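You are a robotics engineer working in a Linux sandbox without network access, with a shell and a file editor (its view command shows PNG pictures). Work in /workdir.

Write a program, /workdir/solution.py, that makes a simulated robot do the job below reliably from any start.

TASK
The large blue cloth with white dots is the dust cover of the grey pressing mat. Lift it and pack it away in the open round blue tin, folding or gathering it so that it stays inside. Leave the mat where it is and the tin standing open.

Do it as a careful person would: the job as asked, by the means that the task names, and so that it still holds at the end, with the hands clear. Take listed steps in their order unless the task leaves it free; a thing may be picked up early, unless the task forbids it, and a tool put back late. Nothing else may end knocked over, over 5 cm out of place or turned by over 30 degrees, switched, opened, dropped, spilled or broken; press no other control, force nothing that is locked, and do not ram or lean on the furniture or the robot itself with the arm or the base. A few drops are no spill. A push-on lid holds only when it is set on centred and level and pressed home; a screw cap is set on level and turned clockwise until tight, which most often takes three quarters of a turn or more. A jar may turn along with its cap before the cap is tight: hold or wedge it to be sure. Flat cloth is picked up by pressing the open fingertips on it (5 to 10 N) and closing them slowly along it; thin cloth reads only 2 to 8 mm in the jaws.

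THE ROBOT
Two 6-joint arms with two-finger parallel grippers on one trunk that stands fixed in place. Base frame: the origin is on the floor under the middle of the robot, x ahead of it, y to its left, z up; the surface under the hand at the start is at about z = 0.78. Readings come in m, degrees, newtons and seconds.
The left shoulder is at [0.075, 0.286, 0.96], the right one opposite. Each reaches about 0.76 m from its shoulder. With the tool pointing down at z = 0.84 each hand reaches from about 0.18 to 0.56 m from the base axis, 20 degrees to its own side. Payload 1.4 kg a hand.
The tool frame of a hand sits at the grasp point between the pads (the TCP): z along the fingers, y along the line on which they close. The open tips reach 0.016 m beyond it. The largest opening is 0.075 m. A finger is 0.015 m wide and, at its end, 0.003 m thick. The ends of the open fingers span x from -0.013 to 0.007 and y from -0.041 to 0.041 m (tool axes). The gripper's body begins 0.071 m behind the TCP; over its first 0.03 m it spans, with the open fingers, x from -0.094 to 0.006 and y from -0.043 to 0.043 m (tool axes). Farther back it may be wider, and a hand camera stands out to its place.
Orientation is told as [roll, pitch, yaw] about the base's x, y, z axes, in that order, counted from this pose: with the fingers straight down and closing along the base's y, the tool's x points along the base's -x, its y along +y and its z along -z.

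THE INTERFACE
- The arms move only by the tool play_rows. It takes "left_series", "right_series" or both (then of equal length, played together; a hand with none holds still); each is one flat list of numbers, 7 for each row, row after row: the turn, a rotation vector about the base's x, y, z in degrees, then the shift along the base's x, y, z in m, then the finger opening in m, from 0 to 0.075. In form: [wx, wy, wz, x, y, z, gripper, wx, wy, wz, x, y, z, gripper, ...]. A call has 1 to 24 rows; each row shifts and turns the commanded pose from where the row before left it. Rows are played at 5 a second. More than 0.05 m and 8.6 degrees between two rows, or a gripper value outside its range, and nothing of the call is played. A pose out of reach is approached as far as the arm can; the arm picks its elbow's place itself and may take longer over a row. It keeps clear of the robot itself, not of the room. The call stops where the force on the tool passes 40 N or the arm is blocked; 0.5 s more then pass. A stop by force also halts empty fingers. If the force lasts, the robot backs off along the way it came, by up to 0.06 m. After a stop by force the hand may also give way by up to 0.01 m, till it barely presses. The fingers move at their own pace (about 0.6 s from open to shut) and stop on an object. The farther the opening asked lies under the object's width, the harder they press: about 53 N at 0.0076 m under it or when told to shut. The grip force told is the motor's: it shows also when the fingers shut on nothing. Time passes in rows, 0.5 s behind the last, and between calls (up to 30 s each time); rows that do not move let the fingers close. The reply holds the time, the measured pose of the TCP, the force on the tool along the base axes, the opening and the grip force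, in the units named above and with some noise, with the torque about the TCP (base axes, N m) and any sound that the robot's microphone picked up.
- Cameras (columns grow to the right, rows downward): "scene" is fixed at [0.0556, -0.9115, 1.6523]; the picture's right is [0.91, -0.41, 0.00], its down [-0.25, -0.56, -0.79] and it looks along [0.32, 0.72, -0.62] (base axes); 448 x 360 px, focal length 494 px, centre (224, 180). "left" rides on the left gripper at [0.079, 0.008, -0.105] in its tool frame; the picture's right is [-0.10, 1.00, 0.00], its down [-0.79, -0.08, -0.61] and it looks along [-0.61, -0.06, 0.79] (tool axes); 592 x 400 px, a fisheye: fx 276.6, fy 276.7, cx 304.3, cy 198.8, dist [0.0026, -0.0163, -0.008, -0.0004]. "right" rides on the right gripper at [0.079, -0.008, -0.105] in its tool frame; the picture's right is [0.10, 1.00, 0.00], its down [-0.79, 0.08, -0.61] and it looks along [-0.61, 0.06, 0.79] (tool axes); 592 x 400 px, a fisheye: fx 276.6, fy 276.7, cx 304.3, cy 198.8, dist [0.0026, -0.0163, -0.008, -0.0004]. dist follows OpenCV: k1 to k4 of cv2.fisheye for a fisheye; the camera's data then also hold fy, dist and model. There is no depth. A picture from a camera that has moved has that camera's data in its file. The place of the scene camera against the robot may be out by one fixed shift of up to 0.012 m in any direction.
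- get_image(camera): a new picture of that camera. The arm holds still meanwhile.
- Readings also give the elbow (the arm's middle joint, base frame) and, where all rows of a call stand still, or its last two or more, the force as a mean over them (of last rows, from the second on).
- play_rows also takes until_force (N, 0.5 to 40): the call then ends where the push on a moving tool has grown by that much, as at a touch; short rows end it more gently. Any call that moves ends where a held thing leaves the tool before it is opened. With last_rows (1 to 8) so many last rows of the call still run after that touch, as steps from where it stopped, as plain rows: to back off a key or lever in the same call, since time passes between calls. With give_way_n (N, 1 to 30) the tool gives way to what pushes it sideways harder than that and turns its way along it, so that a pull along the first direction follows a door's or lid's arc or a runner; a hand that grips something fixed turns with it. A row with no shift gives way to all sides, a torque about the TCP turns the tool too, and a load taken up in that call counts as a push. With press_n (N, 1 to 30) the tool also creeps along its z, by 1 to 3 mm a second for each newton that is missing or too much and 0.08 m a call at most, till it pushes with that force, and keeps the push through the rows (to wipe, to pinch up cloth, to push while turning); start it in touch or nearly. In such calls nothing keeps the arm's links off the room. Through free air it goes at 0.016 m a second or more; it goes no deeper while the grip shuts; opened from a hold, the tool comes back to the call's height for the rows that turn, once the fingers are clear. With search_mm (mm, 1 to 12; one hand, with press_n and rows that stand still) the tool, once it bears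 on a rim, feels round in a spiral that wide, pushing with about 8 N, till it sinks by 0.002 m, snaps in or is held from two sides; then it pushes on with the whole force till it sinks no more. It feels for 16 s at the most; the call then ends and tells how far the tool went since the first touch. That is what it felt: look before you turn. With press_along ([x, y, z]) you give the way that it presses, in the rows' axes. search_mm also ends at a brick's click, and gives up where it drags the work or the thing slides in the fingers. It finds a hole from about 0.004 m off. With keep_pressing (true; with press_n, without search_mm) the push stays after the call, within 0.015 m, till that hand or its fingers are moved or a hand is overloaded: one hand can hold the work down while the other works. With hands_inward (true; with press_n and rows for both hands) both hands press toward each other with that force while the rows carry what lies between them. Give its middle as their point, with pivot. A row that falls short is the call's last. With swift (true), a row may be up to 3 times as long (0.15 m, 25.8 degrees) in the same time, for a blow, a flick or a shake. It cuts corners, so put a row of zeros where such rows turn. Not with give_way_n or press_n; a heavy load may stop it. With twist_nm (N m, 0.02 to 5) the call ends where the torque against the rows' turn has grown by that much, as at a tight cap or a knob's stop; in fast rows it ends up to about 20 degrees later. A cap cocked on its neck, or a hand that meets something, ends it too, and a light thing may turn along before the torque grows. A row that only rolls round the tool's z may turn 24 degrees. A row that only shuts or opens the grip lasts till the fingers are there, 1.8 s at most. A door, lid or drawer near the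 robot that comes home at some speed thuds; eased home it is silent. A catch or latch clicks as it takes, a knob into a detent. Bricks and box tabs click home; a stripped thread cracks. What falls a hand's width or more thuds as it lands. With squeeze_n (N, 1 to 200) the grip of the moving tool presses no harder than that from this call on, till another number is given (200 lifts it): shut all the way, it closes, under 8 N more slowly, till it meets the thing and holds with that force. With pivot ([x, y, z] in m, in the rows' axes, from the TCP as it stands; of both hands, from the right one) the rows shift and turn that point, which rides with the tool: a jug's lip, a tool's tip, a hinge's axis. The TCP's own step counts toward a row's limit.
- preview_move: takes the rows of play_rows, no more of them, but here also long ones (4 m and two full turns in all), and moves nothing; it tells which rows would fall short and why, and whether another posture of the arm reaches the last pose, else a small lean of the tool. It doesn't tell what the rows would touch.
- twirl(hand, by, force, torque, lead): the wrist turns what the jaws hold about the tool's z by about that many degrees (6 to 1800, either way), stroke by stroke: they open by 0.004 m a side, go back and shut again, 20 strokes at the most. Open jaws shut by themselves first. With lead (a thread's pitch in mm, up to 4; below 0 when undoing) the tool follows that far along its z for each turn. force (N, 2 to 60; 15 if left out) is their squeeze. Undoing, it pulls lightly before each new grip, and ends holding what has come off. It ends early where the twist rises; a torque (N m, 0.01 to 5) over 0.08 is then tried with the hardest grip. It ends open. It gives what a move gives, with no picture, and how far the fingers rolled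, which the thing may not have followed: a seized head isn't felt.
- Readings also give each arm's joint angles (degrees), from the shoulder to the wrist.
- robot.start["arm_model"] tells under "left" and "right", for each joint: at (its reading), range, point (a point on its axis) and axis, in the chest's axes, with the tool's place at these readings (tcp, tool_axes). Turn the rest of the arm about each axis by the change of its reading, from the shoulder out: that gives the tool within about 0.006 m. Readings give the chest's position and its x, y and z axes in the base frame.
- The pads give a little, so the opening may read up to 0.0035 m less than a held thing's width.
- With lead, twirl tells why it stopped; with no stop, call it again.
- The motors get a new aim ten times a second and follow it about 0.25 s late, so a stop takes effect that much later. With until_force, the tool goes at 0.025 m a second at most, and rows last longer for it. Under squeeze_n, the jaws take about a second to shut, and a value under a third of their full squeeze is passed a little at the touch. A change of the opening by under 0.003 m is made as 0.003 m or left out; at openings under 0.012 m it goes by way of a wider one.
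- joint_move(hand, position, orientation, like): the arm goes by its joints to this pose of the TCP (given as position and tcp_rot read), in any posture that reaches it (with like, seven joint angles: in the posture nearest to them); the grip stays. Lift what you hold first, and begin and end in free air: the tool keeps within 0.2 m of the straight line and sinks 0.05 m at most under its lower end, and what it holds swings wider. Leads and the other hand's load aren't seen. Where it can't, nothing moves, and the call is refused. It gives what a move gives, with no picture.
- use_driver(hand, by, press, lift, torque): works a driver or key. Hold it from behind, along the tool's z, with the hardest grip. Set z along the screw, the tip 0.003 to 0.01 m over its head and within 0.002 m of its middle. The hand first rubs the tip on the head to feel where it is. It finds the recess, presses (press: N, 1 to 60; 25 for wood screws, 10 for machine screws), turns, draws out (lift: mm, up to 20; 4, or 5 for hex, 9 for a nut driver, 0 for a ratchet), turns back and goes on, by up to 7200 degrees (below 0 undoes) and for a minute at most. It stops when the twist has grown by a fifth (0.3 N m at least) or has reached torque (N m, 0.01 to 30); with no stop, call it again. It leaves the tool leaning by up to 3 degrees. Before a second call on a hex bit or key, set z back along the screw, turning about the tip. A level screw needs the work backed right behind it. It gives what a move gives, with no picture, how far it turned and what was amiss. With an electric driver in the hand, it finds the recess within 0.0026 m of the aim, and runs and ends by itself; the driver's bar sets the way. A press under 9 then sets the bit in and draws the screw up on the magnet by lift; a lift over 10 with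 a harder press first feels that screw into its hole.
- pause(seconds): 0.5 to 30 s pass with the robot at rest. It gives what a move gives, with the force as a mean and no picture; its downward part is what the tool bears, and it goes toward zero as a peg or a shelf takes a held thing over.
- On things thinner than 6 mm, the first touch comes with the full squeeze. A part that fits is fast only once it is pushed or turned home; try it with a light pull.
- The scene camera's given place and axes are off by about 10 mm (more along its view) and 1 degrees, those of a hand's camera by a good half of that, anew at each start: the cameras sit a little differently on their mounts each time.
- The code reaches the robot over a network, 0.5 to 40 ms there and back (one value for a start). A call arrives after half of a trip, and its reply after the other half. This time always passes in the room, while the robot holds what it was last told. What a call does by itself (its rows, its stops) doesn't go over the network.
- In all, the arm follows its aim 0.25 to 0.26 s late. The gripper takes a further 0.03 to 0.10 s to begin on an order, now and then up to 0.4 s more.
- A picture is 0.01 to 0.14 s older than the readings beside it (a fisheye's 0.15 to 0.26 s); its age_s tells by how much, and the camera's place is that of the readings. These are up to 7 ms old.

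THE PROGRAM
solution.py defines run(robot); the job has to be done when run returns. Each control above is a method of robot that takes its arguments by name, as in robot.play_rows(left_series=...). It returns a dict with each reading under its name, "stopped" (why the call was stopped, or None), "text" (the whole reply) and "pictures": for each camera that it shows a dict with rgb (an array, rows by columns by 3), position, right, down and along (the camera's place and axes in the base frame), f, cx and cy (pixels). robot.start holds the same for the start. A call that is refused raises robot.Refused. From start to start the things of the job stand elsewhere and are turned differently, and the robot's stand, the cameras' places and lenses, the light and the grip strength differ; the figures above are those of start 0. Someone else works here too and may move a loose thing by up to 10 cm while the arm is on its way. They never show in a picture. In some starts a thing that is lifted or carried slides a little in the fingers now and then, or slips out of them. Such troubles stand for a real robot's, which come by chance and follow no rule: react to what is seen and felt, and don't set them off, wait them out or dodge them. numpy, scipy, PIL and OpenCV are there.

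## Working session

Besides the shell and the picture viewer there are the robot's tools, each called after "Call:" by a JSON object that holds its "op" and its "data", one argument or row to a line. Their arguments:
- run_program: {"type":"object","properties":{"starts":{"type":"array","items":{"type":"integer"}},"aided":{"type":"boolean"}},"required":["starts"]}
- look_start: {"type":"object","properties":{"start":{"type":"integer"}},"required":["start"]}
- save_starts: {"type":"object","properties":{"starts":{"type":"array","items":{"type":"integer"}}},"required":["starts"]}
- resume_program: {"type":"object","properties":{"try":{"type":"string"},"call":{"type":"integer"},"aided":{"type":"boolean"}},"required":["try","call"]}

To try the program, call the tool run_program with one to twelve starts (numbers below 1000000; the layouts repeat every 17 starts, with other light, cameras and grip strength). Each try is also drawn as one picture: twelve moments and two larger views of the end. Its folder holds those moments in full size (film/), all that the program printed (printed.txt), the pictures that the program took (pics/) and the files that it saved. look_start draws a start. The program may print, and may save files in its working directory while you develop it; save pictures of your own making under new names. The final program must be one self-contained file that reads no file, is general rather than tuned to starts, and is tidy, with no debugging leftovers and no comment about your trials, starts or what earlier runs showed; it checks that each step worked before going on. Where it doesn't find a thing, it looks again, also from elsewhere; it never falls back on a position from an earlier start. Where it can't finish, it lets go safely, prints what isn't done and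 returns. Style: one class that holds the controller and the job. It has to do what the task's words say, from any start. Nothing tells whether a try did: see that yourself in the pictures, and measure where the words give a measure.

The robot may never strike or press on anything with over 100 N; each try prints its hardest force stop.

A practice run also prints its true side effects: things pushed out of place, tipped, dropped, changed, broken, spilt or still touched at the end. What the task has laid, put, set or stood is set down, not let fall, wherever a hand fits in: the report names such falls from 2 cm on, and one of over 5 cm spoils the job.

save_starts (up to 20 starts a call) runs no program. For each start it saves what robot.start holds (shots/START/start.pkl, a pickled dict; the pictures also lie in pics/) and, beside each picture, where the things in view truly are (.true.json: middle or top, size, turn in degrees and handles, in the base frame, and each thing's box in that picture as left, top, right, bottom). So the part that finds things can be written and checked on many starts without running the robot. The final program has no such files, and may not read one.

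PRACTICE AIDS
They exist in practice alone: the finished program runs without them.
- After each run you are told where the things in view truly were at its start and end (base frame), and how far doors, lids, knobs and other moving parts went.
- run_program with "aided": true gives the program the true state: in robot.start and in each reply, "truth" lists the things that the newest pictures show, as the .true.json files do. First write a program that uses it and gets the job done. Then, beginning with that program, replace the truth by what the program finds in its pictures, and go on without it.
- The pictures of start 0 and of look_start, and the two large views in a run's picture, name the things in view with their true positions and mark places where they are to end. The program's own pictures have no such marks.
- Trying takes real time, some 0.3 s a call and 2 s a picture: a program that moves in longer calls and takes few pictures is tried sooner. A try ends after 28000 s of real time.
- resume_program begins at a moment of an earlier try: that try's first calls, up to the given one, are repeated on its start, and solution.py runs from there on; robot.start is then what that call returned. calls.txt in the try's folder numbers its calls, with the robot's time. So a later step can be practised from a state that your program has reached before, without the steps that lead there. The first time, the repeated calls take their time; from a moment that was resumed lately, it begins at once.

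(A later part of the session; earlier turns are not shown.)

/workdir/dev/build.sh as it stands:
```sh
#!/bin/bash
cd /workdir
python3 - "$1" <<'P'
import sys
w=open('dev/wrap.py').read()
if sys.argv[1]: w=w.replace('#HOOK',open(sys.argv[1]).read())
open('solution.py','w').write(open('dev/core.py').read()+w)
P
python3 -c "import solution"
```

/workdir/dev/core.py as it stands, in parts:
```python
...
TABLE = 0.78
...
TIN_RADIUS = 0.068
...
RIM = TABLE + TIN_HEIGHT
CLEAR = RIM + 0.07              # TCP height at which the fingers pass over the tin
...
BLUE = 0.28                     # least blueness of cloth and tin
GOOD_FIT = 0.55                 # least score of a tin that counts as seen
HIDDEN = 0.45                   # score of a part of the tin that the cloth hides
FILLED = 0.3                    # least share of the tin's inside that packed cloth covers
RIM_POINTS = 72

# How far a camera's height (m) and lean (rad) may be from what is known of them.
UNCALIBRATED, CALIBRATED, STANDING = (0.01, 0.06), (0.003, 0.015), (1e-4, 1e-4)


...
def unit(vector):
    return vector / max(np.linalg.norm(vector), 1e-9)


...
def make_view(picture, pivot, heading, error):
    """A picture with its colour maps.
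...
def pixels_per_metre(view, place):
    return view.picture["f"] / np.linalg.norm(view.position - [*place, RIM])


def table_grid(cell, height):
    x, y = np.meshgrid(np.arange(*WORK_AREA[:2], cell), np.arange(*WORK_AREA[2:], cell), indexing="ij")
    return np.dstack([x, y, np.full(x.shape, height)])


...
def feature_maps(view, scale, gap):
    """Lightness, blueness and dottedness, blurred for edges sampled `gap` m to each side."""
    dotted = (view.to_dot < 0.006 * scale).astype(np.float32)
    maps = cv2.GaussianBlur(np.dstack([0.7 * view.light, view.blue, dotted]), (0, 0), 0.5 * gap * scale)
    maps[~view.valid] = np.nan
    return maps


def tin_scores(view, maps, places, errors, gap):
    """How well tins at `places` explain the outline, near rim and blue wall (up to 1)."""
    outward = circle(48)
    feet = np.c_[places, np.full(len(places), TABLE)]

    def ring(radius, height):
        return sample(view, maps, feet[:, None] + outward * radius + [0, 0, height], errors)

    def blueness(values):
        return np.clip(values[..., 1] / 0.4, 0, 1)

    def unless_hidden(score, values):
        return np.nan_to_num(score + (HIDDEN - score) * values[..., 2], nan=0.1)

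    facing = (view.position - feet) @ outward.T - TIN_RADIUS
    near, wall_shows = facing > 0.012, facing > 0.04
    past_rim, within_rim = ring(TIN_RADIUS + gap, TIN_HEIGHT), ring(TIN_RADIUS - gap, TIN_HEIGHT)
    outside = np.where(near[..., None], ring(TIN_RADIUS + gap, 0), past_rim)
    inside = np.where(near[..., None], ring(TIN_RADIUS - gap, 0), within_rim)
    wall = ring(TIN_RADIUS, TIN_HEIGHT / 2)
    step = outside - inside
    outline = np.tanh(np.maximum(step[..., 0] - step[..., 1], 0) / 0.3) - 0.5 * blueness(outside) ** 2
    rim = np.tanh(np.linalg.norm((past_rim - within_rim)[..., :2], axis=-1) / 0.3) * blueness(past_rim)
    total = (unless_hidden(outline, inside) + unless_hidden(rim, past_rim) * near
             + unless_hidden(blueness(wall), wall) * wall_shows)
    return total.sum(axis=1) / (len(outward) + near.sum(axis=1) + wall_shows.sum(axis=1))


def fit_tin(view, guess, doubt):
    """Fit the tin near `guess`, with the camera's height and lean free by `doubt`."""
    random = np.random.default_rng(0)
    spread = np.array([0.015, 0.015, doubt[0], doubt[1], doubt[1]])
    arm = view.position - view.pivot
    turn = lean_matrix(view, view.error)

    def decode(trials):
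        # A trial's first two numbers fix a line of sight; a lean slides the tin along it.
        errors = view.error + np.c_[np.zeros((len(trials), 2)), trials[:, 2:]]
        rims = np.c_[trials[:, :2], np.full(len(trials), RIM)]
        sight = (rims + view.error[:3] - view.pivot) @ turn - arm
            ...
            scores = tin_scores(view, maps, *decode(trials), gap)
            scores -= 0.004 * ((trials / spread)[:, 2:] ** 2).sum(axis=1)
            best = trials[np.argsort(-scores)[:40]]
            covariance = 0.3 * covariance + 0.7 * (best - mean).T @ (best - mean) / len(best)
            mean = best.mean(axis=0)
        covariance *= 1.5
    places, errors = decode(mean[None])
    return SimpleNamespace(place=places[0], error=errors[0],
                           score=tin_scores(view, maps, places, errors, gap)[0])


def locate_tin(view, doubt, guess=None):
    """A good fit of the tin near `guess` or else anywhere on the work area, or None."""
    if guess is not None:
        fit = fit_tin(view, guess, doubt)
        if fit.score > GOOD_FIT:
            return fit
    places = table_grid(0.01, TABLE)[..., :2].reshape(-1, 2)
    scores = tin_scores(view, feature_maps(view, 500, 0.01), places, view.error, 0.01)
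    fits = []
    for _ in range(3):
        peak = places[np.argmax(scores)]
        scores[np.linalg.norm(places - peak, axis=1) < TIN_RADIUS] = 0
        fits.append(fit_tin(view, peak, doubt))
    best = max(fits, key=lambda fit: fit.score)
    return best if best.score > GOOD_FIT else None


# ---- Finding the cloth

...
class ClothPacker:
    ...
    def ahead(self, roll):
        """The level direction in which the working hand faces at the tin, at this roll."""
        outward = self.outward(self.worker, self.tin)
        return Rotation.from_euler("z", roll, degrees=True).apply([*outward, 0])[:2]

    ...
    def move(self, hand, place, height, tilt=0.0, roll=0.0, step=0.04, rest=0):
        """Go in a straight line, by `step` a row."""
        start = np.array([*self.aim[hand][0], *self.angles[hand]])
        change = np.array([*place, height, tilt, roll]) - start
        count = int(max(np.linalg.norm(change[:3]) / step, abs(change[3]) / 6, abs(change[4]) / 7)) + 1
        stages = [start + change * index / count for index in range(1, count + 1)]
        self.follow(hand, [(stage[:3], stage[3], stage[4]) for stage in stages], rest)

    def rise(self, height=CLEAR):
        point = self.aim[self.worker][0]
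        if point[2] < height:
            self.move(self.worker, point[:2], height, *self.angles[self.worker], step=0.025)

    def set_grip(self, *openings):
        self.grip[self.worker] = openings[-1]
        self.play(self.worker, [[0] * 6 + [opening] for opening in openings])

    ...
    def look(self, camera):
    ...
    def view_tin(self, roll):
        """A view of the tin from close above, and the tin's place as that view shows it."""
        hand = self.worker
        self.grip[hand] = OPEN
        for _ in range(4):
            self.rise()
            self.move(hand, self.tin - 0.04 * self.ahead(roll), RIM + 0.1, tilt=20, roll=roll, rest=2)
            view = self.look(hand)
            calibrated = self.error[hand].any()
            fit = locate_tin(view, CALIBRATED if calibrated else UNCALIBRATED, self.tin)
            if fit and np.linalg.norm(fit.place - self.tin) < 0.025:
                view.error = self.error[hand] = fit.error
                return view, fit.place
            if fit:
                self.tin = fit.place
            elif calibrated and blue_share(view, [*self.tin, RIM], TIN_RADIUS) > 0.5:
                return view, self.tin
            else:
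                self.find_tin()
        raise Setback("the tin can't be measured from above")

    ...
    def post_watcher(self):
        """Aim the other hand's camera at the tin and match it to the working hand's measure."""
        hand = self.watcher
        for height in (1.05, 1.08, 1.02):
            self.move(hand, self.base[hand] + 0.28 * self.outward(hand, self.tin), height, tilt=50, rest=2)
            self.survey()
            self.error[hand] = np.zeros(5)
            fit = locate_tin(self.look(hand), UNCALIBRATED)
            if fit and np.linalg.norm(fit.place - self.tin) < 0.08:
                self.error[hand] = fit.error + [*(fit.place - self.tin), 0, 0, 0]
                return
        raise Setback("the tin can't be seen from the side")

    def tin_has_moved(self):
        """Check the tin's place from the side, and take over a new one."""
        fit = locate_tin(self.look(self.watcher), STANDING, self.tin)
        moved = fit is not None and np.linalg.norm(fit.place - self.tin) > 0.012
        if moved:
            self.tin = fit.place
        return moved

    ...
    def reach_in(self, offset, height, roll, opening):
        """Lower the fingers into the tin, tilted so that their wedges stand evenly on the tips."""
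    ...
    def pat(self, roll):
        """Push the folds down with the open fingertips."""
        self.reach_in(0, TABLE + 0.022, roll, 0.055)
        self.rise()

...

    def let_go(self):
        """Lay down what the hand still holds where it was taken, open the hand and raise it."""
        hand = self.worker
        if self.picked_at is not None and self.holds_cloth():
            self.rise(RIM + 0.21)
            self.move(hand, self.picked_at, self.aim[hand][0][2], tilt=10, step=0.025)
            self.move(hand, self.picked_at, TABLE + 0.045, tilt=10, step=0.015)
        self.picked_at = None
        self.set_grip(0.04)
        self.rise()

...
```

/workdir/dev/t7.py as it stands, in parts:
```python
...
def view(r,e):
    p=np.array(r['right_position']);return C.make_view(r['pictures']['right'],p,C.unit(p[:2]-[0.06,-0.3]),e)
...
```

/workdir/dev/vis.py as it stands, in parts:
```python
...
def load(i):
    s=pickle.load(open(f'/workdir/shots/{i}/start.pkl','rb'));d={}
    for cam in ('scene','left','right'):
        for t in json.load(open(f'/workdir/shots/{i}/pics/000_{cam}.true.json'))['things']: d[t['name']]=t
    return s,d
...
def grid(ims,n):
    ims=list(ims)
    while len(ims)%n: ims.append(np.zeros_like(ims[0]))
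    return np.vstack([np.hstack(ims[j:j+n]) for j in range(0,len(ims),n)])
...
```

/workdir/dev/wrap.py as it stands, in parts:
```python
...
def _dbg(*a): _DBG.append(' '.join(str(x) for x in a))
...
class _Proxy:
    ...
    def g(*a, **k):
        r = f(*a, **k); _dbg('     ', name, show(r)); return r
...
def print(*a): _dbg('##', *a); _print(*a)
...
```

View /workdir/dev/o.png

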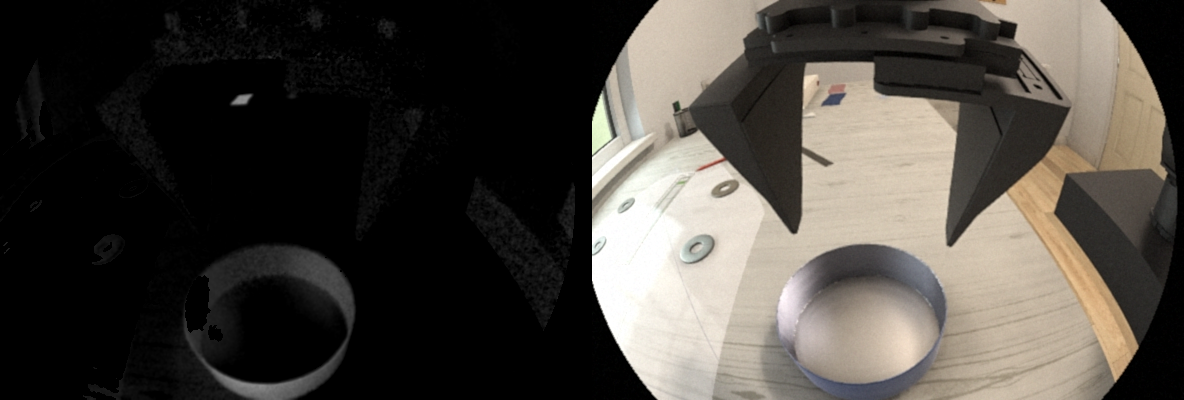

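```bash
cd /workdir && ls runs | cut -d_ -f1 | uniq -c; nproc; cat > dev/t8.py <<'P'
import sys,pickle,glob,numpy as np,cv2
sys.path.insert(0,'/workdir/dev')
import core as c
from multiprocessing import Pool
cv2.setNumThreads(1)
BASE={'left':np.array([0.06,0.3]),'right':np.array([0.06,-0.3])}
def items(d):
    out=[]
    if d.startswith('shots'):
        s=pickle.load(open(d+'/start.pkl','rb'))
        import json
        tr=None
        for f in glob.glob(d+'/**/*scene.true.json',recursive=True):
            j=json.load(open(f)); j=j if isinstance(j,list) else j.get('things',j)
            for t in j:
                if t['name']=='biscuit tin': tr=np.array(t['centre'][:2])
        return [(d,0,'start','scene',s['pictures']['scene'],s,tr)]
    L=pickle.load(open(d+'/log.pkl','rb'))
    for i,(tag,r) in enumerate(L):
        if not tag.startswith('pic:') or 'biscuit tin' not in r.get('truth',{}): continue
        for cam,p in r['pictures'].items():
            if cam=='right' and 'view_tin' not in tag and 'sweep' not in tag: continue
            if cam=='left' and i%3: continue
            out.append((d,i,tag,cam,p,r,np.array(r['truth']['biscuit tin']['centre'][:2])))
    return out
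def view_of(cam,p,r):
    if cam=='scene': return c.make_view(p,np.array(p['position']),(1,0),np.zeros(5))
    tcp=np.array(r[cam+'_position']); return c.make_view(p,tcp,c.unit(tcp[:2]-BASE[cam]),np.zeros(5))
def stats(v,f):
    scale=c.pixels_per_metre(v,f.place);gap=max(0.0015,1.2/scale);m=c.feature_maps(v,scale,gap);o=[]
    for h in (0.45,0.0):
        c.HIDDEN=h;o.append(c.tin_scores(v,m,f.place[None],f.error[None],gap)[0])
    c.HIDDEN=0.45
    return o
def work(d):
    res=[]
    try: it=items(d)
    except Exception as e: print(d,e);return []
    for d,i,tag,cam,p,r,tr in it:
        if d.endswith('013_start22') and i>8: continue
        v=view_of(cam,p,r);doubt=c.CALIBRATED if cam=='scene' else c.UNCALIBRATED
        places=c.table_grid(0.01,c.TABLE)[...,:2].reshape(-1,2)
        sc=c.tin_scores(v,c.feature_maps(v,500,0.01),places,v.error,0.01)
        for k in range(3):
            pk=places[np.argmax(sc)];sc[np.linalg.norm(places-pk,axis=1)<c.TIN_RADIUS]=0
            f=c.fit_tin(v,pk,doubt);res.append((d,i,tag,cam,k,np.linalg.norm(f.place-tr),*stats(v,f)))
    return res
if __name__=='__main__':
    ds=sorted(glob.glob('runs/01[0-9]_*'))+sorted(glob.glob('shots/*'))
    with Pool(4) as P: R=sum(P.map(work,ds,1),[])
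    pickle.dump(R,open('dev/t8.pkl','wb'))
P
time timeout 570 python3 dev/t8.py
```

```text
      1 002
      1 003
      1 004
      4 006
     12 007
      4 008
      3 009
     12 010
      4 011
      4 012
      8 013
2
real	6m14.892s
user	8m24.873s
sys	3m41.634s
```

```bash
cd /workdir && ls -la dev/t8.pkl && python3 - <<'P'
import pickle,numpy as np
R=pickle.load(open('dev/t8.pkl','rb'))
print(len(R))
for cam in ('scene','left','right'):
    T=[r for r in R if r[3]==cam and r[5]<0.05];F=[r for r in R if r[3]==cam and r[5]>=0.06]
    n=len({(r[0],r[1]) for r in R if r[3]==cam})
    print(cam,'pics',n,'with true',len({(r[0],r[1]) for r in T}),'false',len(F))
    best={}
    for r in T:
        k=(r[0],r[1])
        if k not in best or r[6]>best[k][6]: best[k]=r
    T=list(best.values())
    for h in (0.45,0.35,0.25,0.15,0):
        f=lambda r:r[7]+(r[6]-r[7])*h/0.45
        t=np.sort([f(r) for r in T]);g=np.sort([f(r) for r in F])[::-1]
        print('  h',h,'true low',t[:6].round(2),'p5',np.percentile(t,5).round(2),'false high',g[:5].round(2))
P
```

```text
-rw-r--r-- 1 agent agent 85912 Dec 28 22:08 dev/t8.pkl
1005
scene pics 91 with true 91 false 182
  h 0.45 true low [0.6  0.63 0.66 0.67 0.68 0.69] p5 0.69 false high [0.51 0.5  0.5  0.5  0.49]
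  h 0.35 true low [0.6  0.62 0.66 0.66 0.68 0.69] p5 0.69 false high [0.43 0.42 0.42 0.42 0.41]
  h 0.25 true low [0.6  0.61 0.65 0.66 0.68 0.69] p5 0.69 false high [0.39 0.39 0.37 0.36 0.36]
  h 0.15 true low [0.6  0.61 0.65 0.66 0.68 0.68] p5 0.68 false high [0.37 0.37 0.35 0.34 0.33]
  h 0 true low [0.59 0.6  0.63 0.66 0.67 0.67] p5 0.67 false high [0.35 0.35 0.34 0.32 0.31]
left pics 57 with true 51 false 65
  h 0.45 true low [0.56 0.56 0.56 0.62 0.64 0.65] p5 0.59 false high [0.59 0.47 0.46 0.46 0.45]
  h 0.35 true low [0.55 0.55 0.56 0.62 0.63 0.64] p5 0.59 false high [0.59 0.44 0.43 0.42 0.42]
  h 0.25 true low [0.55 0.55 0.56 0.62 0.63 0.64] p5 0.59 false high [0.59 0.42 0.41 0.4  0.4 ]
  h 0.15 true low [0.55 0.55 0.56 0.61 0.62 0.63] p5 0.58 false high [0.58 0.41 0.39 0.39 0.39]
  h 0 true low [0.54 0.54 0.56 0.61 0.61 0.61] p5 0.58 false high [0.58 0.39 0.38 0.38 0.38]
right pics 187 with true 187 false 220
  h 0.45 true low [0.38 0.38 0.38 0.39 0.39 0.39] p5 0.4 false high [0.47 0.46 0.45 0.45 0.45]
  h 0.35 true low [0.35 0.35 0.35 0.35 0.36 0.36] p5 0.36 false high [0.44 0.44 0.44 0.43 0.43]
  h 0.25 true low [0.3  0.3  0.31 0.32 0.32 0.33] p5 0.33 false high [0.43 0.43 0.43 0.42 0.42]
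  h 0.15 true low [0.24 0.25 0.28 0.28 0.28 0.28] p5 0.29 false high [0.42 0.42 0.41 0.41 0.41]
  h 0 true low [0.16 0.17 0.17 0.18 0.21 0.23] p5 0.24 false high [0.41 0.4  0.4  0.4  0.39]
```

```bash
cd /workdir && python3 - <<'P'
import pickle,numpy as np
R=pickle.load(open('dev/t8.pkl','rb'))
print('false left');[print(r[0][5:],r[1:5],np.round(r[5:],3)) for r in sorted([r for r in R if r[3]=='left' and r[5]>=0.06],key=lambda r:-r[6])[:5]]
print('false right');[print(r[0][5:],r[1:5],np.round(r[5:],3)) for r in sorted([r for r in R if r[3]=='right' and r[5]>=0.06],key=lambda r:-r[7])[:8]]
best={}
for r in R:
    if r[3]=='right' and r[5]<0.05:
        k=(r[0],r[1])
        if k not in best or r[6]>best[k][6]: best[k]=r
print('true right');[print(r[0][5:],r[1:5],np.round(r[5:],3)) for r in sorted(best.values(),key=lambda r:r[6])[:45]]
k={(r[0],r[1]) for r in R if r[3]=='left' and r[5]<0.05}
print('left w/o true');[print(r[0][5:],r[1:5],np.round(r[5:],3)) for r in R if r[3]=='left' and (r[0],r[1]) not in k]
P
```

```text
false left
013_start18 (39, 'pic:tin_has_moved<wind_in', 'left', 0) [0.068 0.592 0.578]
010_start8 (21, 'pic:lift', 'left', 1) [0.406 0.467 0.225]
013_start19 (27, 'pic:tin_has_moved<wind_in', 'left', 2) [0.333 0.463 0.216]
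012_start3 (27, 'pic:lift<carry_in', 'left', 1) [0.686 0.459 0.355]
013_start17 (33, 'pic:tin_has_moved<wind_in', 'left', 2) [0.17  0.453 0.261]
false right
013_start18 (14, 'pic:view_tin<survey', 'right', 2) [0.323 0.454 0.41 ]
013_start18 (14, 'pic:view_tin<survey', 'right', 1) [0.321 0.449 0.401]
011_start13 (4, 'pic:view_tin<post_watcher', 'right', 2) [0.378 0.435 0.397]
011_start13 (4, 'pic:view_tin<post_watcher', 'right', 1) [0.377 0.435 0.396]
012_start3 (6, 'pic:view_tin<survey', 'right', 1) [0.435 0.427 0.394]
012_start3 (6, 'pic:view_tin<survey', 'right', 2) [0.437 0.426 0.393]
013_start18 (7, 'pic:view_tin<survey', 'right', 1) [0.325 0.456 0.392]
011_start10 (7, 'pic:view_tin', 'right', 2) [0.43  0.41  0.391]
true right
011_start13 (55, 'pic:view_tin', 'right', 0) [0.033 0.381 0.232]
011_start13 (38, 'pic:view_tin', 'right', 0) [0.038 0.383 0.231]
011_start13 (45, 'pic:view_tin', 'right', 0) [0.039 0.384 0.235]
011_start13 (41, 'pic:view_tin', 'right', 0) [0.04  0.392 0.243]
011_start13 (51, 'pic:view_tin', 'right', 0) [0.039 0.393 0.243]
011_start13 (61, 'pic:view_tin', 'right', 0) [0.037 0.394 0.242]
011_start13 (65, 'pic:view_tin', 'right', 0) [0.034 0.395 0.245]
011_start13 (48, 'pic:view_tin', 'right', 0) [0.039 0.397 0.247]
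011_start13 (68, 'pic:view_tin', 'right', 0) [0.036 0.4   0.247]
011_start13 (35, 'pic:view_tin', 'right', 0) [0.035 0.401 0.25 ]
011_start13 (71, 'pic:view_tin', 'right', 0) [0.033 0.403 0.253]
011_start13 (58, 'pic:view_tin', 'right', 0) [0.037 0.404 0.253]
011_start13 (31, 'pic:view_tin<pat', 'right', 1) [0.039 0.408 0.16 ]
011_start13 (28, 'pic:view_tin<pat', 'right', 2) [0.034 0.413 0.168]
012_start9 (41, 'pic:view_tin<survey', 'right', 0) [0.021 0.469 0.212]
011_start13 (25, 'pic:view_tin<pat', 'right', 0) [0.027 0.485 0.175]
012_start12 (43, 'pic:view_tin<survey', 'right', 0) [0.003 0.501 0.175]
013_start22 (4, 'pic:view_tin<survey', 'right', 0) [0.006 0.542 0.542]
011_start10 (34, 'pic:view_tin<find_overhang', 'right', 0) [0.017 0.544 0.265]
013_start22 (7, 'pic:view_tin<survey', 'right', 0) [0.006 0.547 0.547]
013_start21 (8, 'pic:view_tin<survey', 'right', 0) [0.008 0.557 0.515]
012_start9 (8, 'pic:view_tin<survey', 'right', 0) [0.007 0.564 0.564]
012_start3 (43, 'pic:view_tin<survey', 'right', 0) [0.002 0.566 0.267]
013_start17 (5, 'pic:view_tin<survey', 'right', 0) [0.005 0.571 0.571]
012_start12 (47, 'pic:view_tin<survey', 'right', 0) [0.007 0.572 0.376]
012_start12 (17, 'pic:view_tin<survey', 'right', 0) [0.006 0.594 0.594]
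013_start21 (11, 'pic:view_tin<survey', 'right', 0) [0.01  0.596 0.564]
011_start6 (36, 'pic:view_tin<find_overhang', 'right', 0) [0.01  0.603 0.504]
013_start17 (16, 'pic:view_tin<survey', 'right', 0) [0.006 0.605 0.605]
013_start21 (15, 'pic:view_tin<survey', 'right', 0) [0.008 0.607 0.607]
011_start4 (30, 'pic:view_tin<find_overhang', 'right', 0) [0.01  0.61  0.394]
013_start19 (11, 'pic:view_tin<survey', 'right', 0) [0.009 0.612 0.544]
011_start10 (53, 'pic:view_tin<tuck', 'right', 0) [0.017 0.62  0.39 ]
013_start21 (4, 'pic:view_tin<survey', 'right', 0) [0.008 0.62  0.62 ]
013_start18 (5, 'pic:view_tin<survey', 'right', 0) [0.004 0.623 0.623]
011_start4 (50, 'pic:view_tin<find_overhang', 'right', 0) [0.007 0.63  0.491]
012_start13 (39, 'pic:view_tin<survey', 'right', 0) [0.012 0.631 0.466]
011_start10 (32, 'pic:view_tin<find_overhang', 'right', 2) [0.006 0.632 0.371]
012_start12 (6, 'pic:view_tin<survey', 'right', 0) [0.007 0.632 0.624]
012_start12 (66, 'pic:view_tin<survey', 'right', 0) [0.009 0.633 0.515]
011_start4 (34, 'pic:view_tin<find_overhang', 'right', 1) [0.003 0.638 0.495]
011_start4 (46, 'pic:view_tin<find_overhang', 'right', 2) [0.002 0.638 0.453]
013_start19 (8, 'pic:view_tin<survey', 'right', 0) [0.007 0.639 0.59 ]
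012_start3 (41, 'pic:view_tin<survey', 'right', 0) [0.005 0.64  0.441]
013_start23 (8, 'pic:view_tin<survey', 'right', 0) [0.001 0.64  0.601]
left w/o true
013_start18 (33, 'pic:tin_has_moved<wind_in', 'left', 0) [0.052 0.743 0.743]
013_start18 (33, 'pic:tin_has_moved<wind_in', 'left', 1) [0.051 0.741 0.741]
013_start18 (33, 'pic:tin_has_moved<wind_in', 'left', 2) [0.051 0.739 0.739]
013_start18 (39, 'pic:tin_has_moved<wind_in', 'left', 0) [0.068 0.592 0.578]
013_start18 (39, 'pic:tin_has_moved<wind_in', 'left', 1) [0.314 0.382 0.342]
013_start18 (39, 'pic:tin_has_moved<wind_in', 'left', 2) [0.261 0.359 0.323]
013_start18 (48, 'pic:tin_has_moved<reach_in', 'left', 0) [0.055 0.772 0.765]
013_start18 (48, 'pic:tin_has_moved<reach_in', 'left', 1) [0.055 0.771 0.764]
013_start18 (48, 'pic:tin_has_moved<reach_in', 'left', 2) [0.055 0.771 0.764]
013_start24 (12, 'pic:post_watcher<prepare', 'left', 0) [0.051 0.661 0.661]
013_start24 (12, 'pic:post_watcher<prepare', 'left', 1) [0.051 0.662 0.662]
013_start24 (12, 'pic:post_watcher<prepare', 'left', 2) [0.36  0.379 0.353]
013_start24 (30, 'pic:lift<carry_in', 'left', 0) [0.051 0.678 0.678]
013_start24 (30, 'pic:lift<carry_in', 'left', 1) [0.051 0.676 0.676]
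013_start24 (30, 'pic:lift<carry_in', 'left', 2) [0.051 0.677 0.677]
013_start24 (33, 'pic:tin_has_moved<wind_in', 'left', 0) [0.053 0.684 0.684]
013_start24 (33, 'pic:tin_has_moved<wind_in', 'left', 1) [0.053 0.684 0.684]
013_start24 (33, 'pic:tin_has_moved<wind_in', 'left', 2) [0.052 0.685 0.685]
```

```bash
cd /workdir && python3 - <<'P'
import re
s=open('dev/core.py').read()
s=s.replace('''GOOD_FIT = 0.55                 # least score of a tin that counts as seen
HIDDEN = 0.45                   # score of a part of the tin that the cloth hides
''','''GOOD_FIT = 0.48                 # least score of a tin that counts as seen
FAIR_FIT = 0.38                 # the same, where the tin is expected
HIDDEN = 0.45                   # score of a part of the tin that the cloth hides
''')
s=s.replace('''# How far a camera's height (m) and lean (rad) may be from what is known of them.
UNCALIBRATED, CALIBRATED, STANDING = (0.01, 0.06), (0.003, 0.015), (1e-4, 1e-4)
''','''# How far a camera's height (m), its lean (rad) and a place that it shows (m) may be out.
UNCALIBRATED = SimpleNamespace(height=0.01, lean=0.06, place=0.08)
CALIBRATED = SimpleNamespace(height=0.003, lean=0.015, place=0.025)
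STANDING = SimpleNamespace(height=1e-4, lean=1e-4, place=0.012)
''')
s=s.replace("def tin_scores(view, maps, places, errors, gap):","def tin_scores(view, maps, places, errors, gap, hidden=HIDDEN):")
s=s.replace("score + (HIDDEN - score)","score + (hidden - score)")
s=s.replace("[0.015, 0.015, doubt[0], doubt[1], doubt[1]]","[0.015, 0.015, doubt.height, doubt.lean, doubt.lean]")
s=s.replace("score=tin_scores(view, maps, places, errors, gap)[0])","score=tin_scores(view, maps, places, errors, gap, HIDDEN / 2)[0])")
a=s.index("def locate_tin");b=s.index("# ---- Finding the cloth")
s=s[:a]+'''def locate_tin(view, doubt, guess=None):
    """A good fit of the tin anywhere on the work area, else a fair one near `guess`, or None."""
    fits = [] if guess is None else [fit_tin(view, guess, doubt)]
    if not fits or fits[0].score < GOOD_FIT:
        places = table_grid(0.01, TABLE)[..., :2].reshape(-1, 2)
        scores = tin_scores(view, feature_maps(view, 500, 0.01), places, view.error, 0.01)
        for _ in range(3):
            peak = places[np.argmax(scores)]
            scores[np.linalg.norm(places - peak, axis=1) < TIN_RADIUS] = 0
            fits.append(fit_tin(view, peak, doubt))
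    good = [fit for fit in fits if fit.score >= GOOD_FIT]
    fair = [fit for fit in fits if fit.score >= FAIR_FIT
            and guess is not None and np.linalg.norm(fit.place - guess) < doubt.place]
    return max(good or fair, key=lambda fit: fit.score, default=None)


'''+s[b:]
s=s.replace('''        for _ in range(4):
            self.rise()
            self.move(hand, self.tin - 0.04 * self.ahead(roll), RIM + 0.1, tilt=20, roll=roll, rest=2)
''','''        for height in RIM + np.array([0.1, 0.1, 0.12, 0.14]):
            self.rise()
            self.move(hand, self.tin - 0.04 * self.ahead(roll), height, tilt=20, roll=roll, rest=2)
''')
s=s.replace("if fit and np.linalg.norm(fit.place - self.tin) < 0.025:","if fit and np.linalg.norm(fit.place - self.tin) < CALIBRATED.place:")
s=s.replace('''            fit = locate_tin(self.look(hand), UNCALIBRATED)
            if fit and np.linalg.norm(fit.place - self.tin) < 0.08:''','''            fit = locate_tin(self.look(hand), UNCALIBRATED, self.tin)
            if fit and np.linalg.norm(fit.place - self.tin) < UNCALIBRATED.place:''')
s=s.replace("np.linalg.norm(fit.place - self.tin) > 0.012","np.linalg.norm(fit.place - self.tin) > STANDING.place")
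open('dev/core.py','w').write(s)
P
python3 - <<'P'
import cv2,numpy as np,pickle,sys
sys.path.insert(0,'/workdir/dev')
from vis import grid
L=pickle.load(open('/workdir/runs/012_start9/log.pkl','rb'))
ims=[]
for i in (41,43,45,60,62,64,78,80,82,96,98,100):
    p=L[i][1]['pictures']['right'];im=p['rgb'][:,:,::-1][::-1,::-1][150:400,150:450]
    im=cv2.resize(im,None,fx=1.4,fy=1.4);cv2.putText(im,str(i),(3,14),0,0.5,(0,255,255),1);ims.append(im)
cv2.imwrite('/workdir/dev/o.png',grid(ims,3))
P
grep -h "fit_tin" runs/013_start24/dbg.txt | head -20
```

```text
      fit_tin [ 0.5142 -0.357 ] err=[-25.   3.] dz=-1 lean=[-0.2  0.6] score=0.78
      fit_tin [0.5419 0.0224] err=[  3. 382.] dz=-2 lean=[ 0.4 -0.4] score=0.42
      fit_tin [0.6357 0.0078] err=[ 97. 368.] dz=0 lean=[-0. -0.] score=0.47
      fit_tin [ 0.5427 -0.3632] err=[ 4. -3.] dz=-12 lean=[-2.  -0.7] score=0.73
      fit_tin [ 0.5429 -0.3625] err=[ 4. -3.] dz=-11 lean=[-2.2 -0.4] score=0.69
      fit_tin [ 0.5377 -0.3594] err=[-1.  1.] dz=-12 lean=[-2.4 -0.6] score=0.82
      fit_tin [ 0.5367 -0.3637] err=[-2. -4.] dz=-11 lean=[-2.2 -0.8] score=0.71
      fit_tin [ 0.5452 -0.4104] err=[  6. -50.] dz=1 lean=[-1.8  4.3] score=0.70
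      fit_tin [ 0.546  -0.4108] err=[  7. -51.] dz=1 lean=[-1.7  4.3] score=0.72
      fit_tin [ 0.4504 -0.011 ] err=[-89. 349.] dz=13 lean=[-14.3   2.5] score=0.42
      fit_tin [ 0.5368 -0.363 ] err=[-2. -3.] dz=-10 lean=[-2.  -0.7] score=0.72
      fit_tin [ 0.5373 -0.3562] err=[-2.  4.] dz=-13 lean=[-1.8 -0.4] score=0.82
      fit_tin [ 0.5433 -0.3595] err=[4. 0.] dz=-11 lean=[-2.  -0.5] score=0.69
      fit_tin [ 0.5396 -0.3609] err=[ 1. -1.] dz=1 lean=[-1.7  4.3] score=0.66
      fit_tin [ 0.54   -0.3616] err=[ 1. -2.] dz=1 lean=[-1.7  4.3] score=0.67
      fit_tin [ 0.5397 -0.3617] err=[ 1. -2.] dz=1 lean=[-1.7  4.3] score=0.61
      fit_tin [ 0.5404 -0.3615] err=[ 1. -1.] dz=1 lean=[-1.7  4.3] score=0.62
      fit_tin [ 0.5404 -0.3624] err=[ 1. -2.] dz=1 lean=[-1.7  4.3] score=0.55
      fit_tin [ 0.5405 -0.3625] err=[ 2. -3.] dz=1 lean=[-1.7  4.3] score=0.55
      fit_tin [ 0.7843 -0.7585] err=[ 245. -399.] dz=1 lean=[-1.7  4.3] score=0.30
```

View /workdir/dev/o.png

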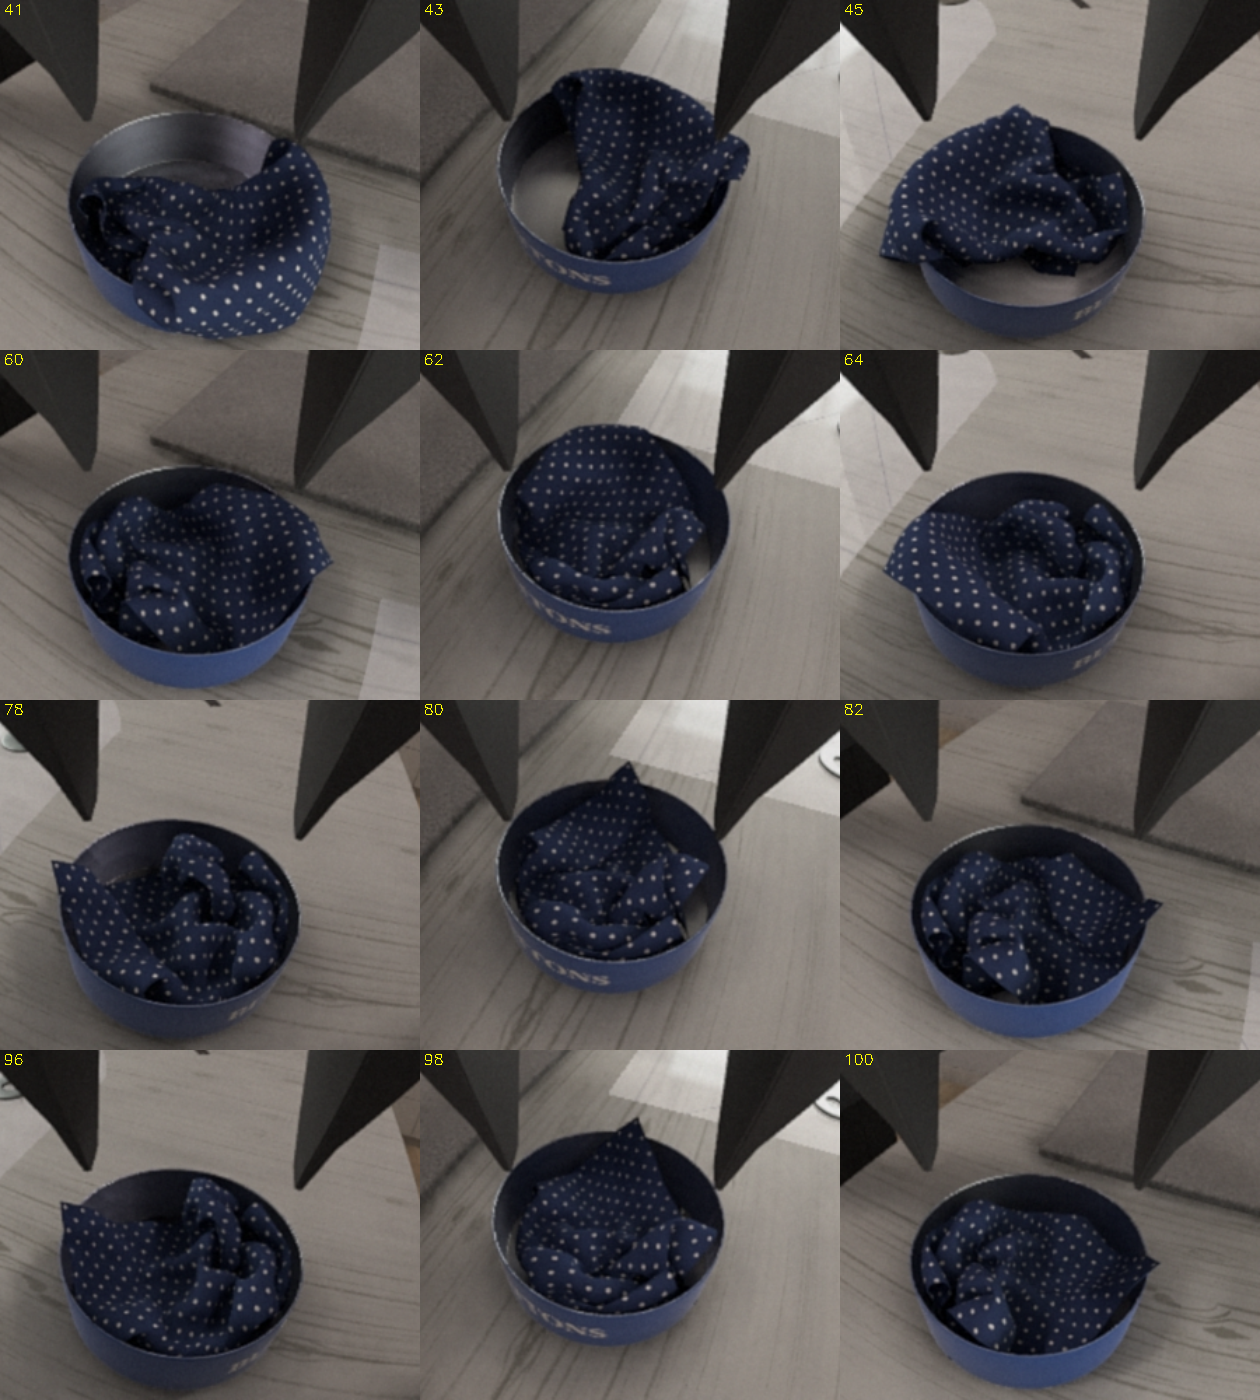

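```bash
cd /workdir && cat > dev/h_arc.py <<'P'
class Job(ClothPacker):
    def tuck(self, side):
        hand = self.worker
        roll = (np.degrees(np.arctan2(side @ self.ahead(90), side @ self.ahead(0))) + 90) % 180 - 90
        self.reach_in(0.03 * side, TABLE + 0.012, roll, 0.04)
        self.set_grip(0.025, 0.012, 0.0)
        start = self.aim[hand][0][:2]
        self.rise(TABLE + 0.06)
        self.move(hand, start - 0.025 * side, RIM + 0.07, *self.angles[hand], step=0.012)
        self.look(self.watcher)
        self.move(hand, start - 0.055 * side, RIM + 0.03, *self.angles[hand], step=0.012)
        self.move(hand, start - 0.055 * side, TABLE + 0.025, *self.angles[hand], step=0.012)
        self.set_grip(0.03)
        self.rise()
        self.pat(roll - 80 if roll > 0 else roll + 80)
P
bash dev/build.sh dev/h_arc.py
```

```text
(no output)
```

Call:
{"op": "resume_program", "data": {
  "try": "012_start9",
  "call": 64,
  "aided": true
}}

```text
start 9: the program ran to its end; ended at 200 s after 41 calls; force stops 0; side effects: none; picture: runs/014_start9/film.png
truly, at the start (base frame, m): dotted tie cloth middle [0.575, 0.077, 0.793], its own corners [[0.425, 0.194, 0.793], [0.429, -0.029, 0.793], [0.709, -0.028, 0.793], [0.706, 0.194, 0.796]], 100% lying open; biscuit tin middle [0.499, -0.192, 0.805], turned -105.0 degrees; paper ball middle [0.325, 0.39, 0.792], turned -38.0 degrees; pressing mat middle [0.59, 0.08, 0.786], turned -90.0 degrees
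truly, at the end (base frame, m): dotted tie cloth middle [0.483, -0.194, 0.798], its own corners [[0.488, -0.172, 0.788], [0.468, -0.239, 0.785], [0.484, -0.254, 0.795], [0.542, -0.144, 0.793]], 21% lying open; biscuit tin middle [0.499, -0.192, 0.805], turned -105.0 degrees; paper ball middle [0.325, 0.39, 0.792], turned -38.0 degrees; pressing mat middle [0.59, 0.08, 0.786], turned -90.0 degrees
truly, parts that move: iron heat dial turns from 0 (shut) to 270 (open) degrees: 0 at the start, 0 to 0 on the way, 0 at the end
The cloth is packed in the tin.
```

```bash
cd /workdir && grep -v "fit_tin\|blue_share" runs/014_start9/dbg.txt | cut -c1-200 | sed -n '14,60p'
```

```text
14   pic right cloth [0.482, -0.196, 0.801] top 0.835 (0.028 0.787) (0.056 0.785) (0.061 0.786) (0.087 0.811) tin [0.499, -0.192] -105.0
15 view_tin<survey        r t=155.9 p=[ 0.4566 -0.199   0.9245] e=[-2. -1. -6.] rot=[0.1, -19.4, 14.5] F=[5.6, 0.9, 0.3] op=0.0749 ff=0.0 
16   pic right cloth [0.482, -0.196, 0.801] top 0.835 (0.028 0.787) (0.056 0.785) (0.061 0.786) (0.087 0.811) tin [0.499, -0.192] -105.0
17 view_tin<survey        r t=160.4 p=[ 0.4946 -0.1496  0.9295] e=[-0. -1. -1.] rot=[6.0, -18.9, -83.0] F=[2.8, 0.5, 1.1] op=0.0749 ff=0.0 
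18   pic right cloth [0.482, -0.196, 0.801] top 0.835 (0.028 0.787) (0.056 0.785) (0.061 0.786) (0.087 0.811) tin [0.499, -0.192] -105.0
      round_the_rim 52###02#0013203355678999999999998799996755645465544682466735745054254464
      round_the_rim 322212321201142467565799999879673454437367527346999999999999999999998651
      round_the_rim 201#####3137688682443643227524447985565466576564589999999999999999998623
      overhanging_side 20
19 reach_in<tuck          r t=164.7 p=[ 0.5167 -0.1784  0.9003] e=[-3. -0.  0.] rot=[-0.7, -17.3, 20.2] F=[-10.0, -2.5, -1.4] op=0.04 ff=0.1 
20   pic left cloth [0.482, -0.196, 0.801] top 0.835 (0.028 0.787) (0.056 0.785) (0.061 0.786) (0.087 0.811) tin [0.499, -0.192] -105.0
21 reach_in<tuck          r t=167.2 p=[ 0.5213 -0.1774  0.808 ] e=[ 2.  1. 16.] rot=[-0.7, -18.0, 20.2] F=[0.9, 0.3, 7.3] op=0.04 ff=0.0 
22 set_grip<tuck          r t=169.5 p=[ 0.5221 -0.1737  0.8081] e=[ 3.  4. 16.] rot=[0.6, -18.6, 20.1] F=[0.9, 0.6, 6.4] op=0.0019 ff=51.3 
23 rise<tuck              r t=170.5 p=[ 0.5156 -0.1766  0.8281] e=[ -4.   1. -12.] rot=[0.5, -16.4, 20.1] F=[-0.6, -0.2, -3.0] op=0.0019 ff=51.3 
24 tuck                   r t=172.2 p=[ 0.4963 -0.1846  0.8938] e=[ 0.  2. -6.] rot=[0.2, -16.9, 20.0] F=[4.5, 1.3, -0.1] op=0.0019 ff=50.5 
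25   pic left cloth [0.486, -0.2, 0.818] top 0.923 (0.018 0.789) (0.056 0.785) (0.065 0.785) (0.048 0.923) tin [0.499, -0.192] -105.0
26 tuck                   r t=173.9 p=[ 0.4666 -0.1966  0.8534] e=[-1.  0. -7.] rot=[0.2, -16.1, 19.5] F=[4.6, 2.1, -0.4] op=0.0019 ff=51.4 
27 tuck                   r t=175.4 p=[ 0.4704 -0.1955  0.8124] e=[2. 1. 7.] rot=[0.0, -18.1, 19.6] F=[-1.0, 0.7, 3.2] op=0.0019 ff=50.7 
28 set_grip<tuck          r t=176.4 p=[ 0.4709 -0.1962  0.8117] e=[3. 1. 7.] rot=[-0.2, -18.3, 19.6] F=[-0.2, 0.3, 3.9] op=0.0294 ff=0.1 
29 rise<tuck              r t=177.7 p=[ 0.463  -0.1977  0.8919] e=[-5. -1. -8.] rot=[0.0, -16.2, 19.7] F=[-1.0, 0.1, -3.0] op=0.0298 ff=0.0 
30 reach_in<pat           r t=180.7 p=[ 0.4952 -0.1804  0.9005] e=[ 0. -2.  0.] rot=[0.5, -16.8, -59.2] F=[-7.3, -2.8, -1.1] op=0.0547 ff=0.0 
31   pic left cloth [0.484, -0.194, 0.801] top 0.833 (0.022 0.788) (0.056 0.785) (0.063 0.798) (0.064 0.815) tin [0.499, -0.192] -105.0
32 reach_in<pat           r t=183.0 p=[ 0.4985 -0.1788  0.8091] e=[ 4. -0.  7.] rot=[0.9, -16.9, -59.3] F=[1.2, -0.6, 2.6] op=0.0547 ff=0.1 
33 rise<pat               r t=184.4 p=[ 0.4927 -0.1808  0.8923] e=[-2. -2. -8.] rot=[-1.0, -16.4, -58.7] F=[-1.4, -1.5, -2.2] op=0.0547 ff=0.0 
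34 view_tin<survey        r t=186.1 p=[ 0.4955 -0.1479  0.9228] e=[-0. -2. -7.] rot=[5.0, -18.8, -82.3] F=[4.8, 1.2, -0.5] op=0.0749 ff=0.0 
35   pic right cloth [0.483, -0.194, 0.798] top 0.831 (0.023 0.788) (0.056 0.785) (0.064 0.795) (0.064 0.793) tin [0.499, -0.192] -105.0
36 view_tin<survey        r t=190.5 p=[ 0.4592 -0.1964  0.9246] e=[-1. -1. -5.] rot=[-0.5, -19.5, 14.6] F=[2.8, 1.2, 0.5] op=0.0749 ff=0.0 
37   pic right cloth [0.483, -0.194, 0.798] top 0.831 (0.023 0.788) (0.056 0.785) (0.064 0.795) (0.064 0.793) tin [0.499, -0.192] -105.0
38 view_tin<survey        r t=194.8 p=[ 0.5152 -0.2218  0.9316] e=[-0.  0.  2.] rot=[-6.7, -18.9, 111.7] F=[-2.6, 0.4, -0.9] op=0.0749 ff=0.1 
39   pic right cloth [0.483, -0.194, 0.798] top 0.831 (0.023 0.788) (0.056 0.785) (0.064 0.795) (0.064 0.793) tin [0.499, -0.192] -105.0
      round_the_rim 999999999999985143354544321536669866855777887855799999999999999999999999
      round_the_rim 999999999999999999999999999999845056333686375545689878989999999999999999
      round_the_rim 999999999999999999999999999999999999998777554666646743464657451562379999
      overhanging_side False
40 set_grip<let_go        r t=196.4 p=[ 0.5144 -0.2217  0.928 ] e=[-1.  0. -2.] rot=[-6.4, -18.9, 111.6] F=[-6.7, 0.7, -2.3] op=0.0397 ff=0.1 
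41 withdraw               r t=199.9 p=[ 0.3011 -0.2997  1.0182] e=[ 1.  0. -2.] rot=[-0.2, -10.6, 0.5] F=[3.3, -0.1, 2.9] op=0.0397 ff=0.0 
## The cloth is packed in the tin.
```

```bash
cd /workdir && python3 - <<'P'
s=open('dev/core.py').read()
a=s.index("    def tuck(self, side):");b=s.index("    def let_go(self):")
s=s[:a]+'''    def tuck(self, side):
        """Pinch the cloth inside the wall and draw it up and across, so that its overhang follows."""
        hand = self.worker
        roll = (np.degrees(np.arctan2(side @ self.ahead(90), side @ self.ahead(0))) + 90) % 180 - 90
        self.reach_in(0.03 * side, TABLE + 0.012, roll, 0.04)
        self.set_grip(0.025, 0.012, 0.0)
        start = self.aim[hand][0][:2]
        for across, height in ((0, RIM + 0.01), (0.025, CLEAR), (0.055, RIM + 0.03), (0.055, TABLE + 0.025)):
            self.move(hand, start - across * side, height, *self.angles[hand], step=0.012)
        self.set_grip(0.03)
        self.rise()
        self.pat(roll - 80 if roll > 0 else roll + 80)

'''+s[b:]
open('dev/core.py','w').write(s)
P
cat > dev/h_bad.py <<'P'
class Job(ClothPacker):
    first = True
    def wind_in(self, top):
        if not self.first: return super().wind_in(top)
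        self.first = False; h = self.worker
        a=np.random.default_rng(int(self.tin[0]*1e6)).uniform(0,6.28)
        off=0.035*np.array([np.cos(a),np.sin(a)]); _dbg('off',off)
        self.move(h, self.tin+off, top, tilt=8, step=0.025, rest=3)
        self.move(h, self.tin+off, RIM+0.04, tilt=8, step=0.012)
P
bash dev/build.sh dev/h_bad.py
cat > dev/summ.py <<'P'
import sys,glob,pickle,numpy as np,re
for d in sorted(sum((glob.glob('/workdir/runs/'+p) for p in sys.argv[1].split(',')),[])):
    L=pickle.load(open(d+'/log.pkl','rb'));t=open(d+'/dbg.txt').read()
    tr=[r['truth'] for _,r in L if 'biscuit tin' in r['truth'] and 'dotted tie cloth' in r['truth']]
    s=''
    if tr:
        a,b=tr[0],tr[-1];tin=np.array(b['biscuit tin']['centre'][:2]);c=b['dotted tie cloth']
        s=f"tin moved {np.linalg.norm(tin-a['biscuit tin']['centre'][:2]):.3f} top {c['top_z']} size {c.get('size')} corners "+' '.join(f"{np.hypot(*(np.array(p[:2])-tin)):.3f}/{p[2]:.3f}" for p in c['own_corners'])
    print(d.split('/')[-1],f"t={L[-1][1]['t']:.0f}",'sides',re.findall(r'overhanging_side (\S+)',t),s,re.findall(r'## (.*)',t)[:-1])
P
python3 dev/summ.py '013_*'
```

```text
013_start17 t=103 sides ['False', 'False'] tin moved 0.000 top 0.838 size None corners 0.062/0.804 0.049/0.789 0.008/0.785 0.058/0.789 []
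013_start18 t=102 sides ['False', 'False'] tin moved 0.000 top 0.829 size None corners 0.061/0.803 0.063/0.788 0.031/0.784 0.052/0.784 []
013_start19 t=98 sides ['False', 'False'] tin moved 0.000 top 0.834 size None corners 0.056/0.791 0.065/0.784 0.025/0.784 0.034/0.784 []
013_start20 t=108 sides ['False', 'False'] tin moved 0.000 top 0.83 size None corners 0.064/0.785 0.028/0.797 0.021/0.784 0.013/0.785 []
013_start21 t=104 sides ['False', 'False'] tin moved 0.000 top 0.828 size None corners 0.064/0.784 0.064/0.784 0.032/0.787 0.033/0.784 []
013_start22 t=77 sides [] tin moved 0.000 top 0.796 size None corners 0.459/0.793 0.238/0.793 0.329/0.793 0.509/0.796 ["prepare: the tin can't be measured from above", "prepare: the tin can't be measured from above", "prepare: the tin can't be measured from above"]
013_start23 t=101 sides ['False', 'False'] tin moved 0.000 top 0.842 size None corners 0.035/0.785 0.040/0.784 0.031/0.786 0.022/0.784 []
013_start24 t=111 sides ['False', 'False'] tin moved 0.000 top 0.823 size None corners 0.026/0.789 0.063/0.785 0.040/0.784 0.063/0.784 []
```

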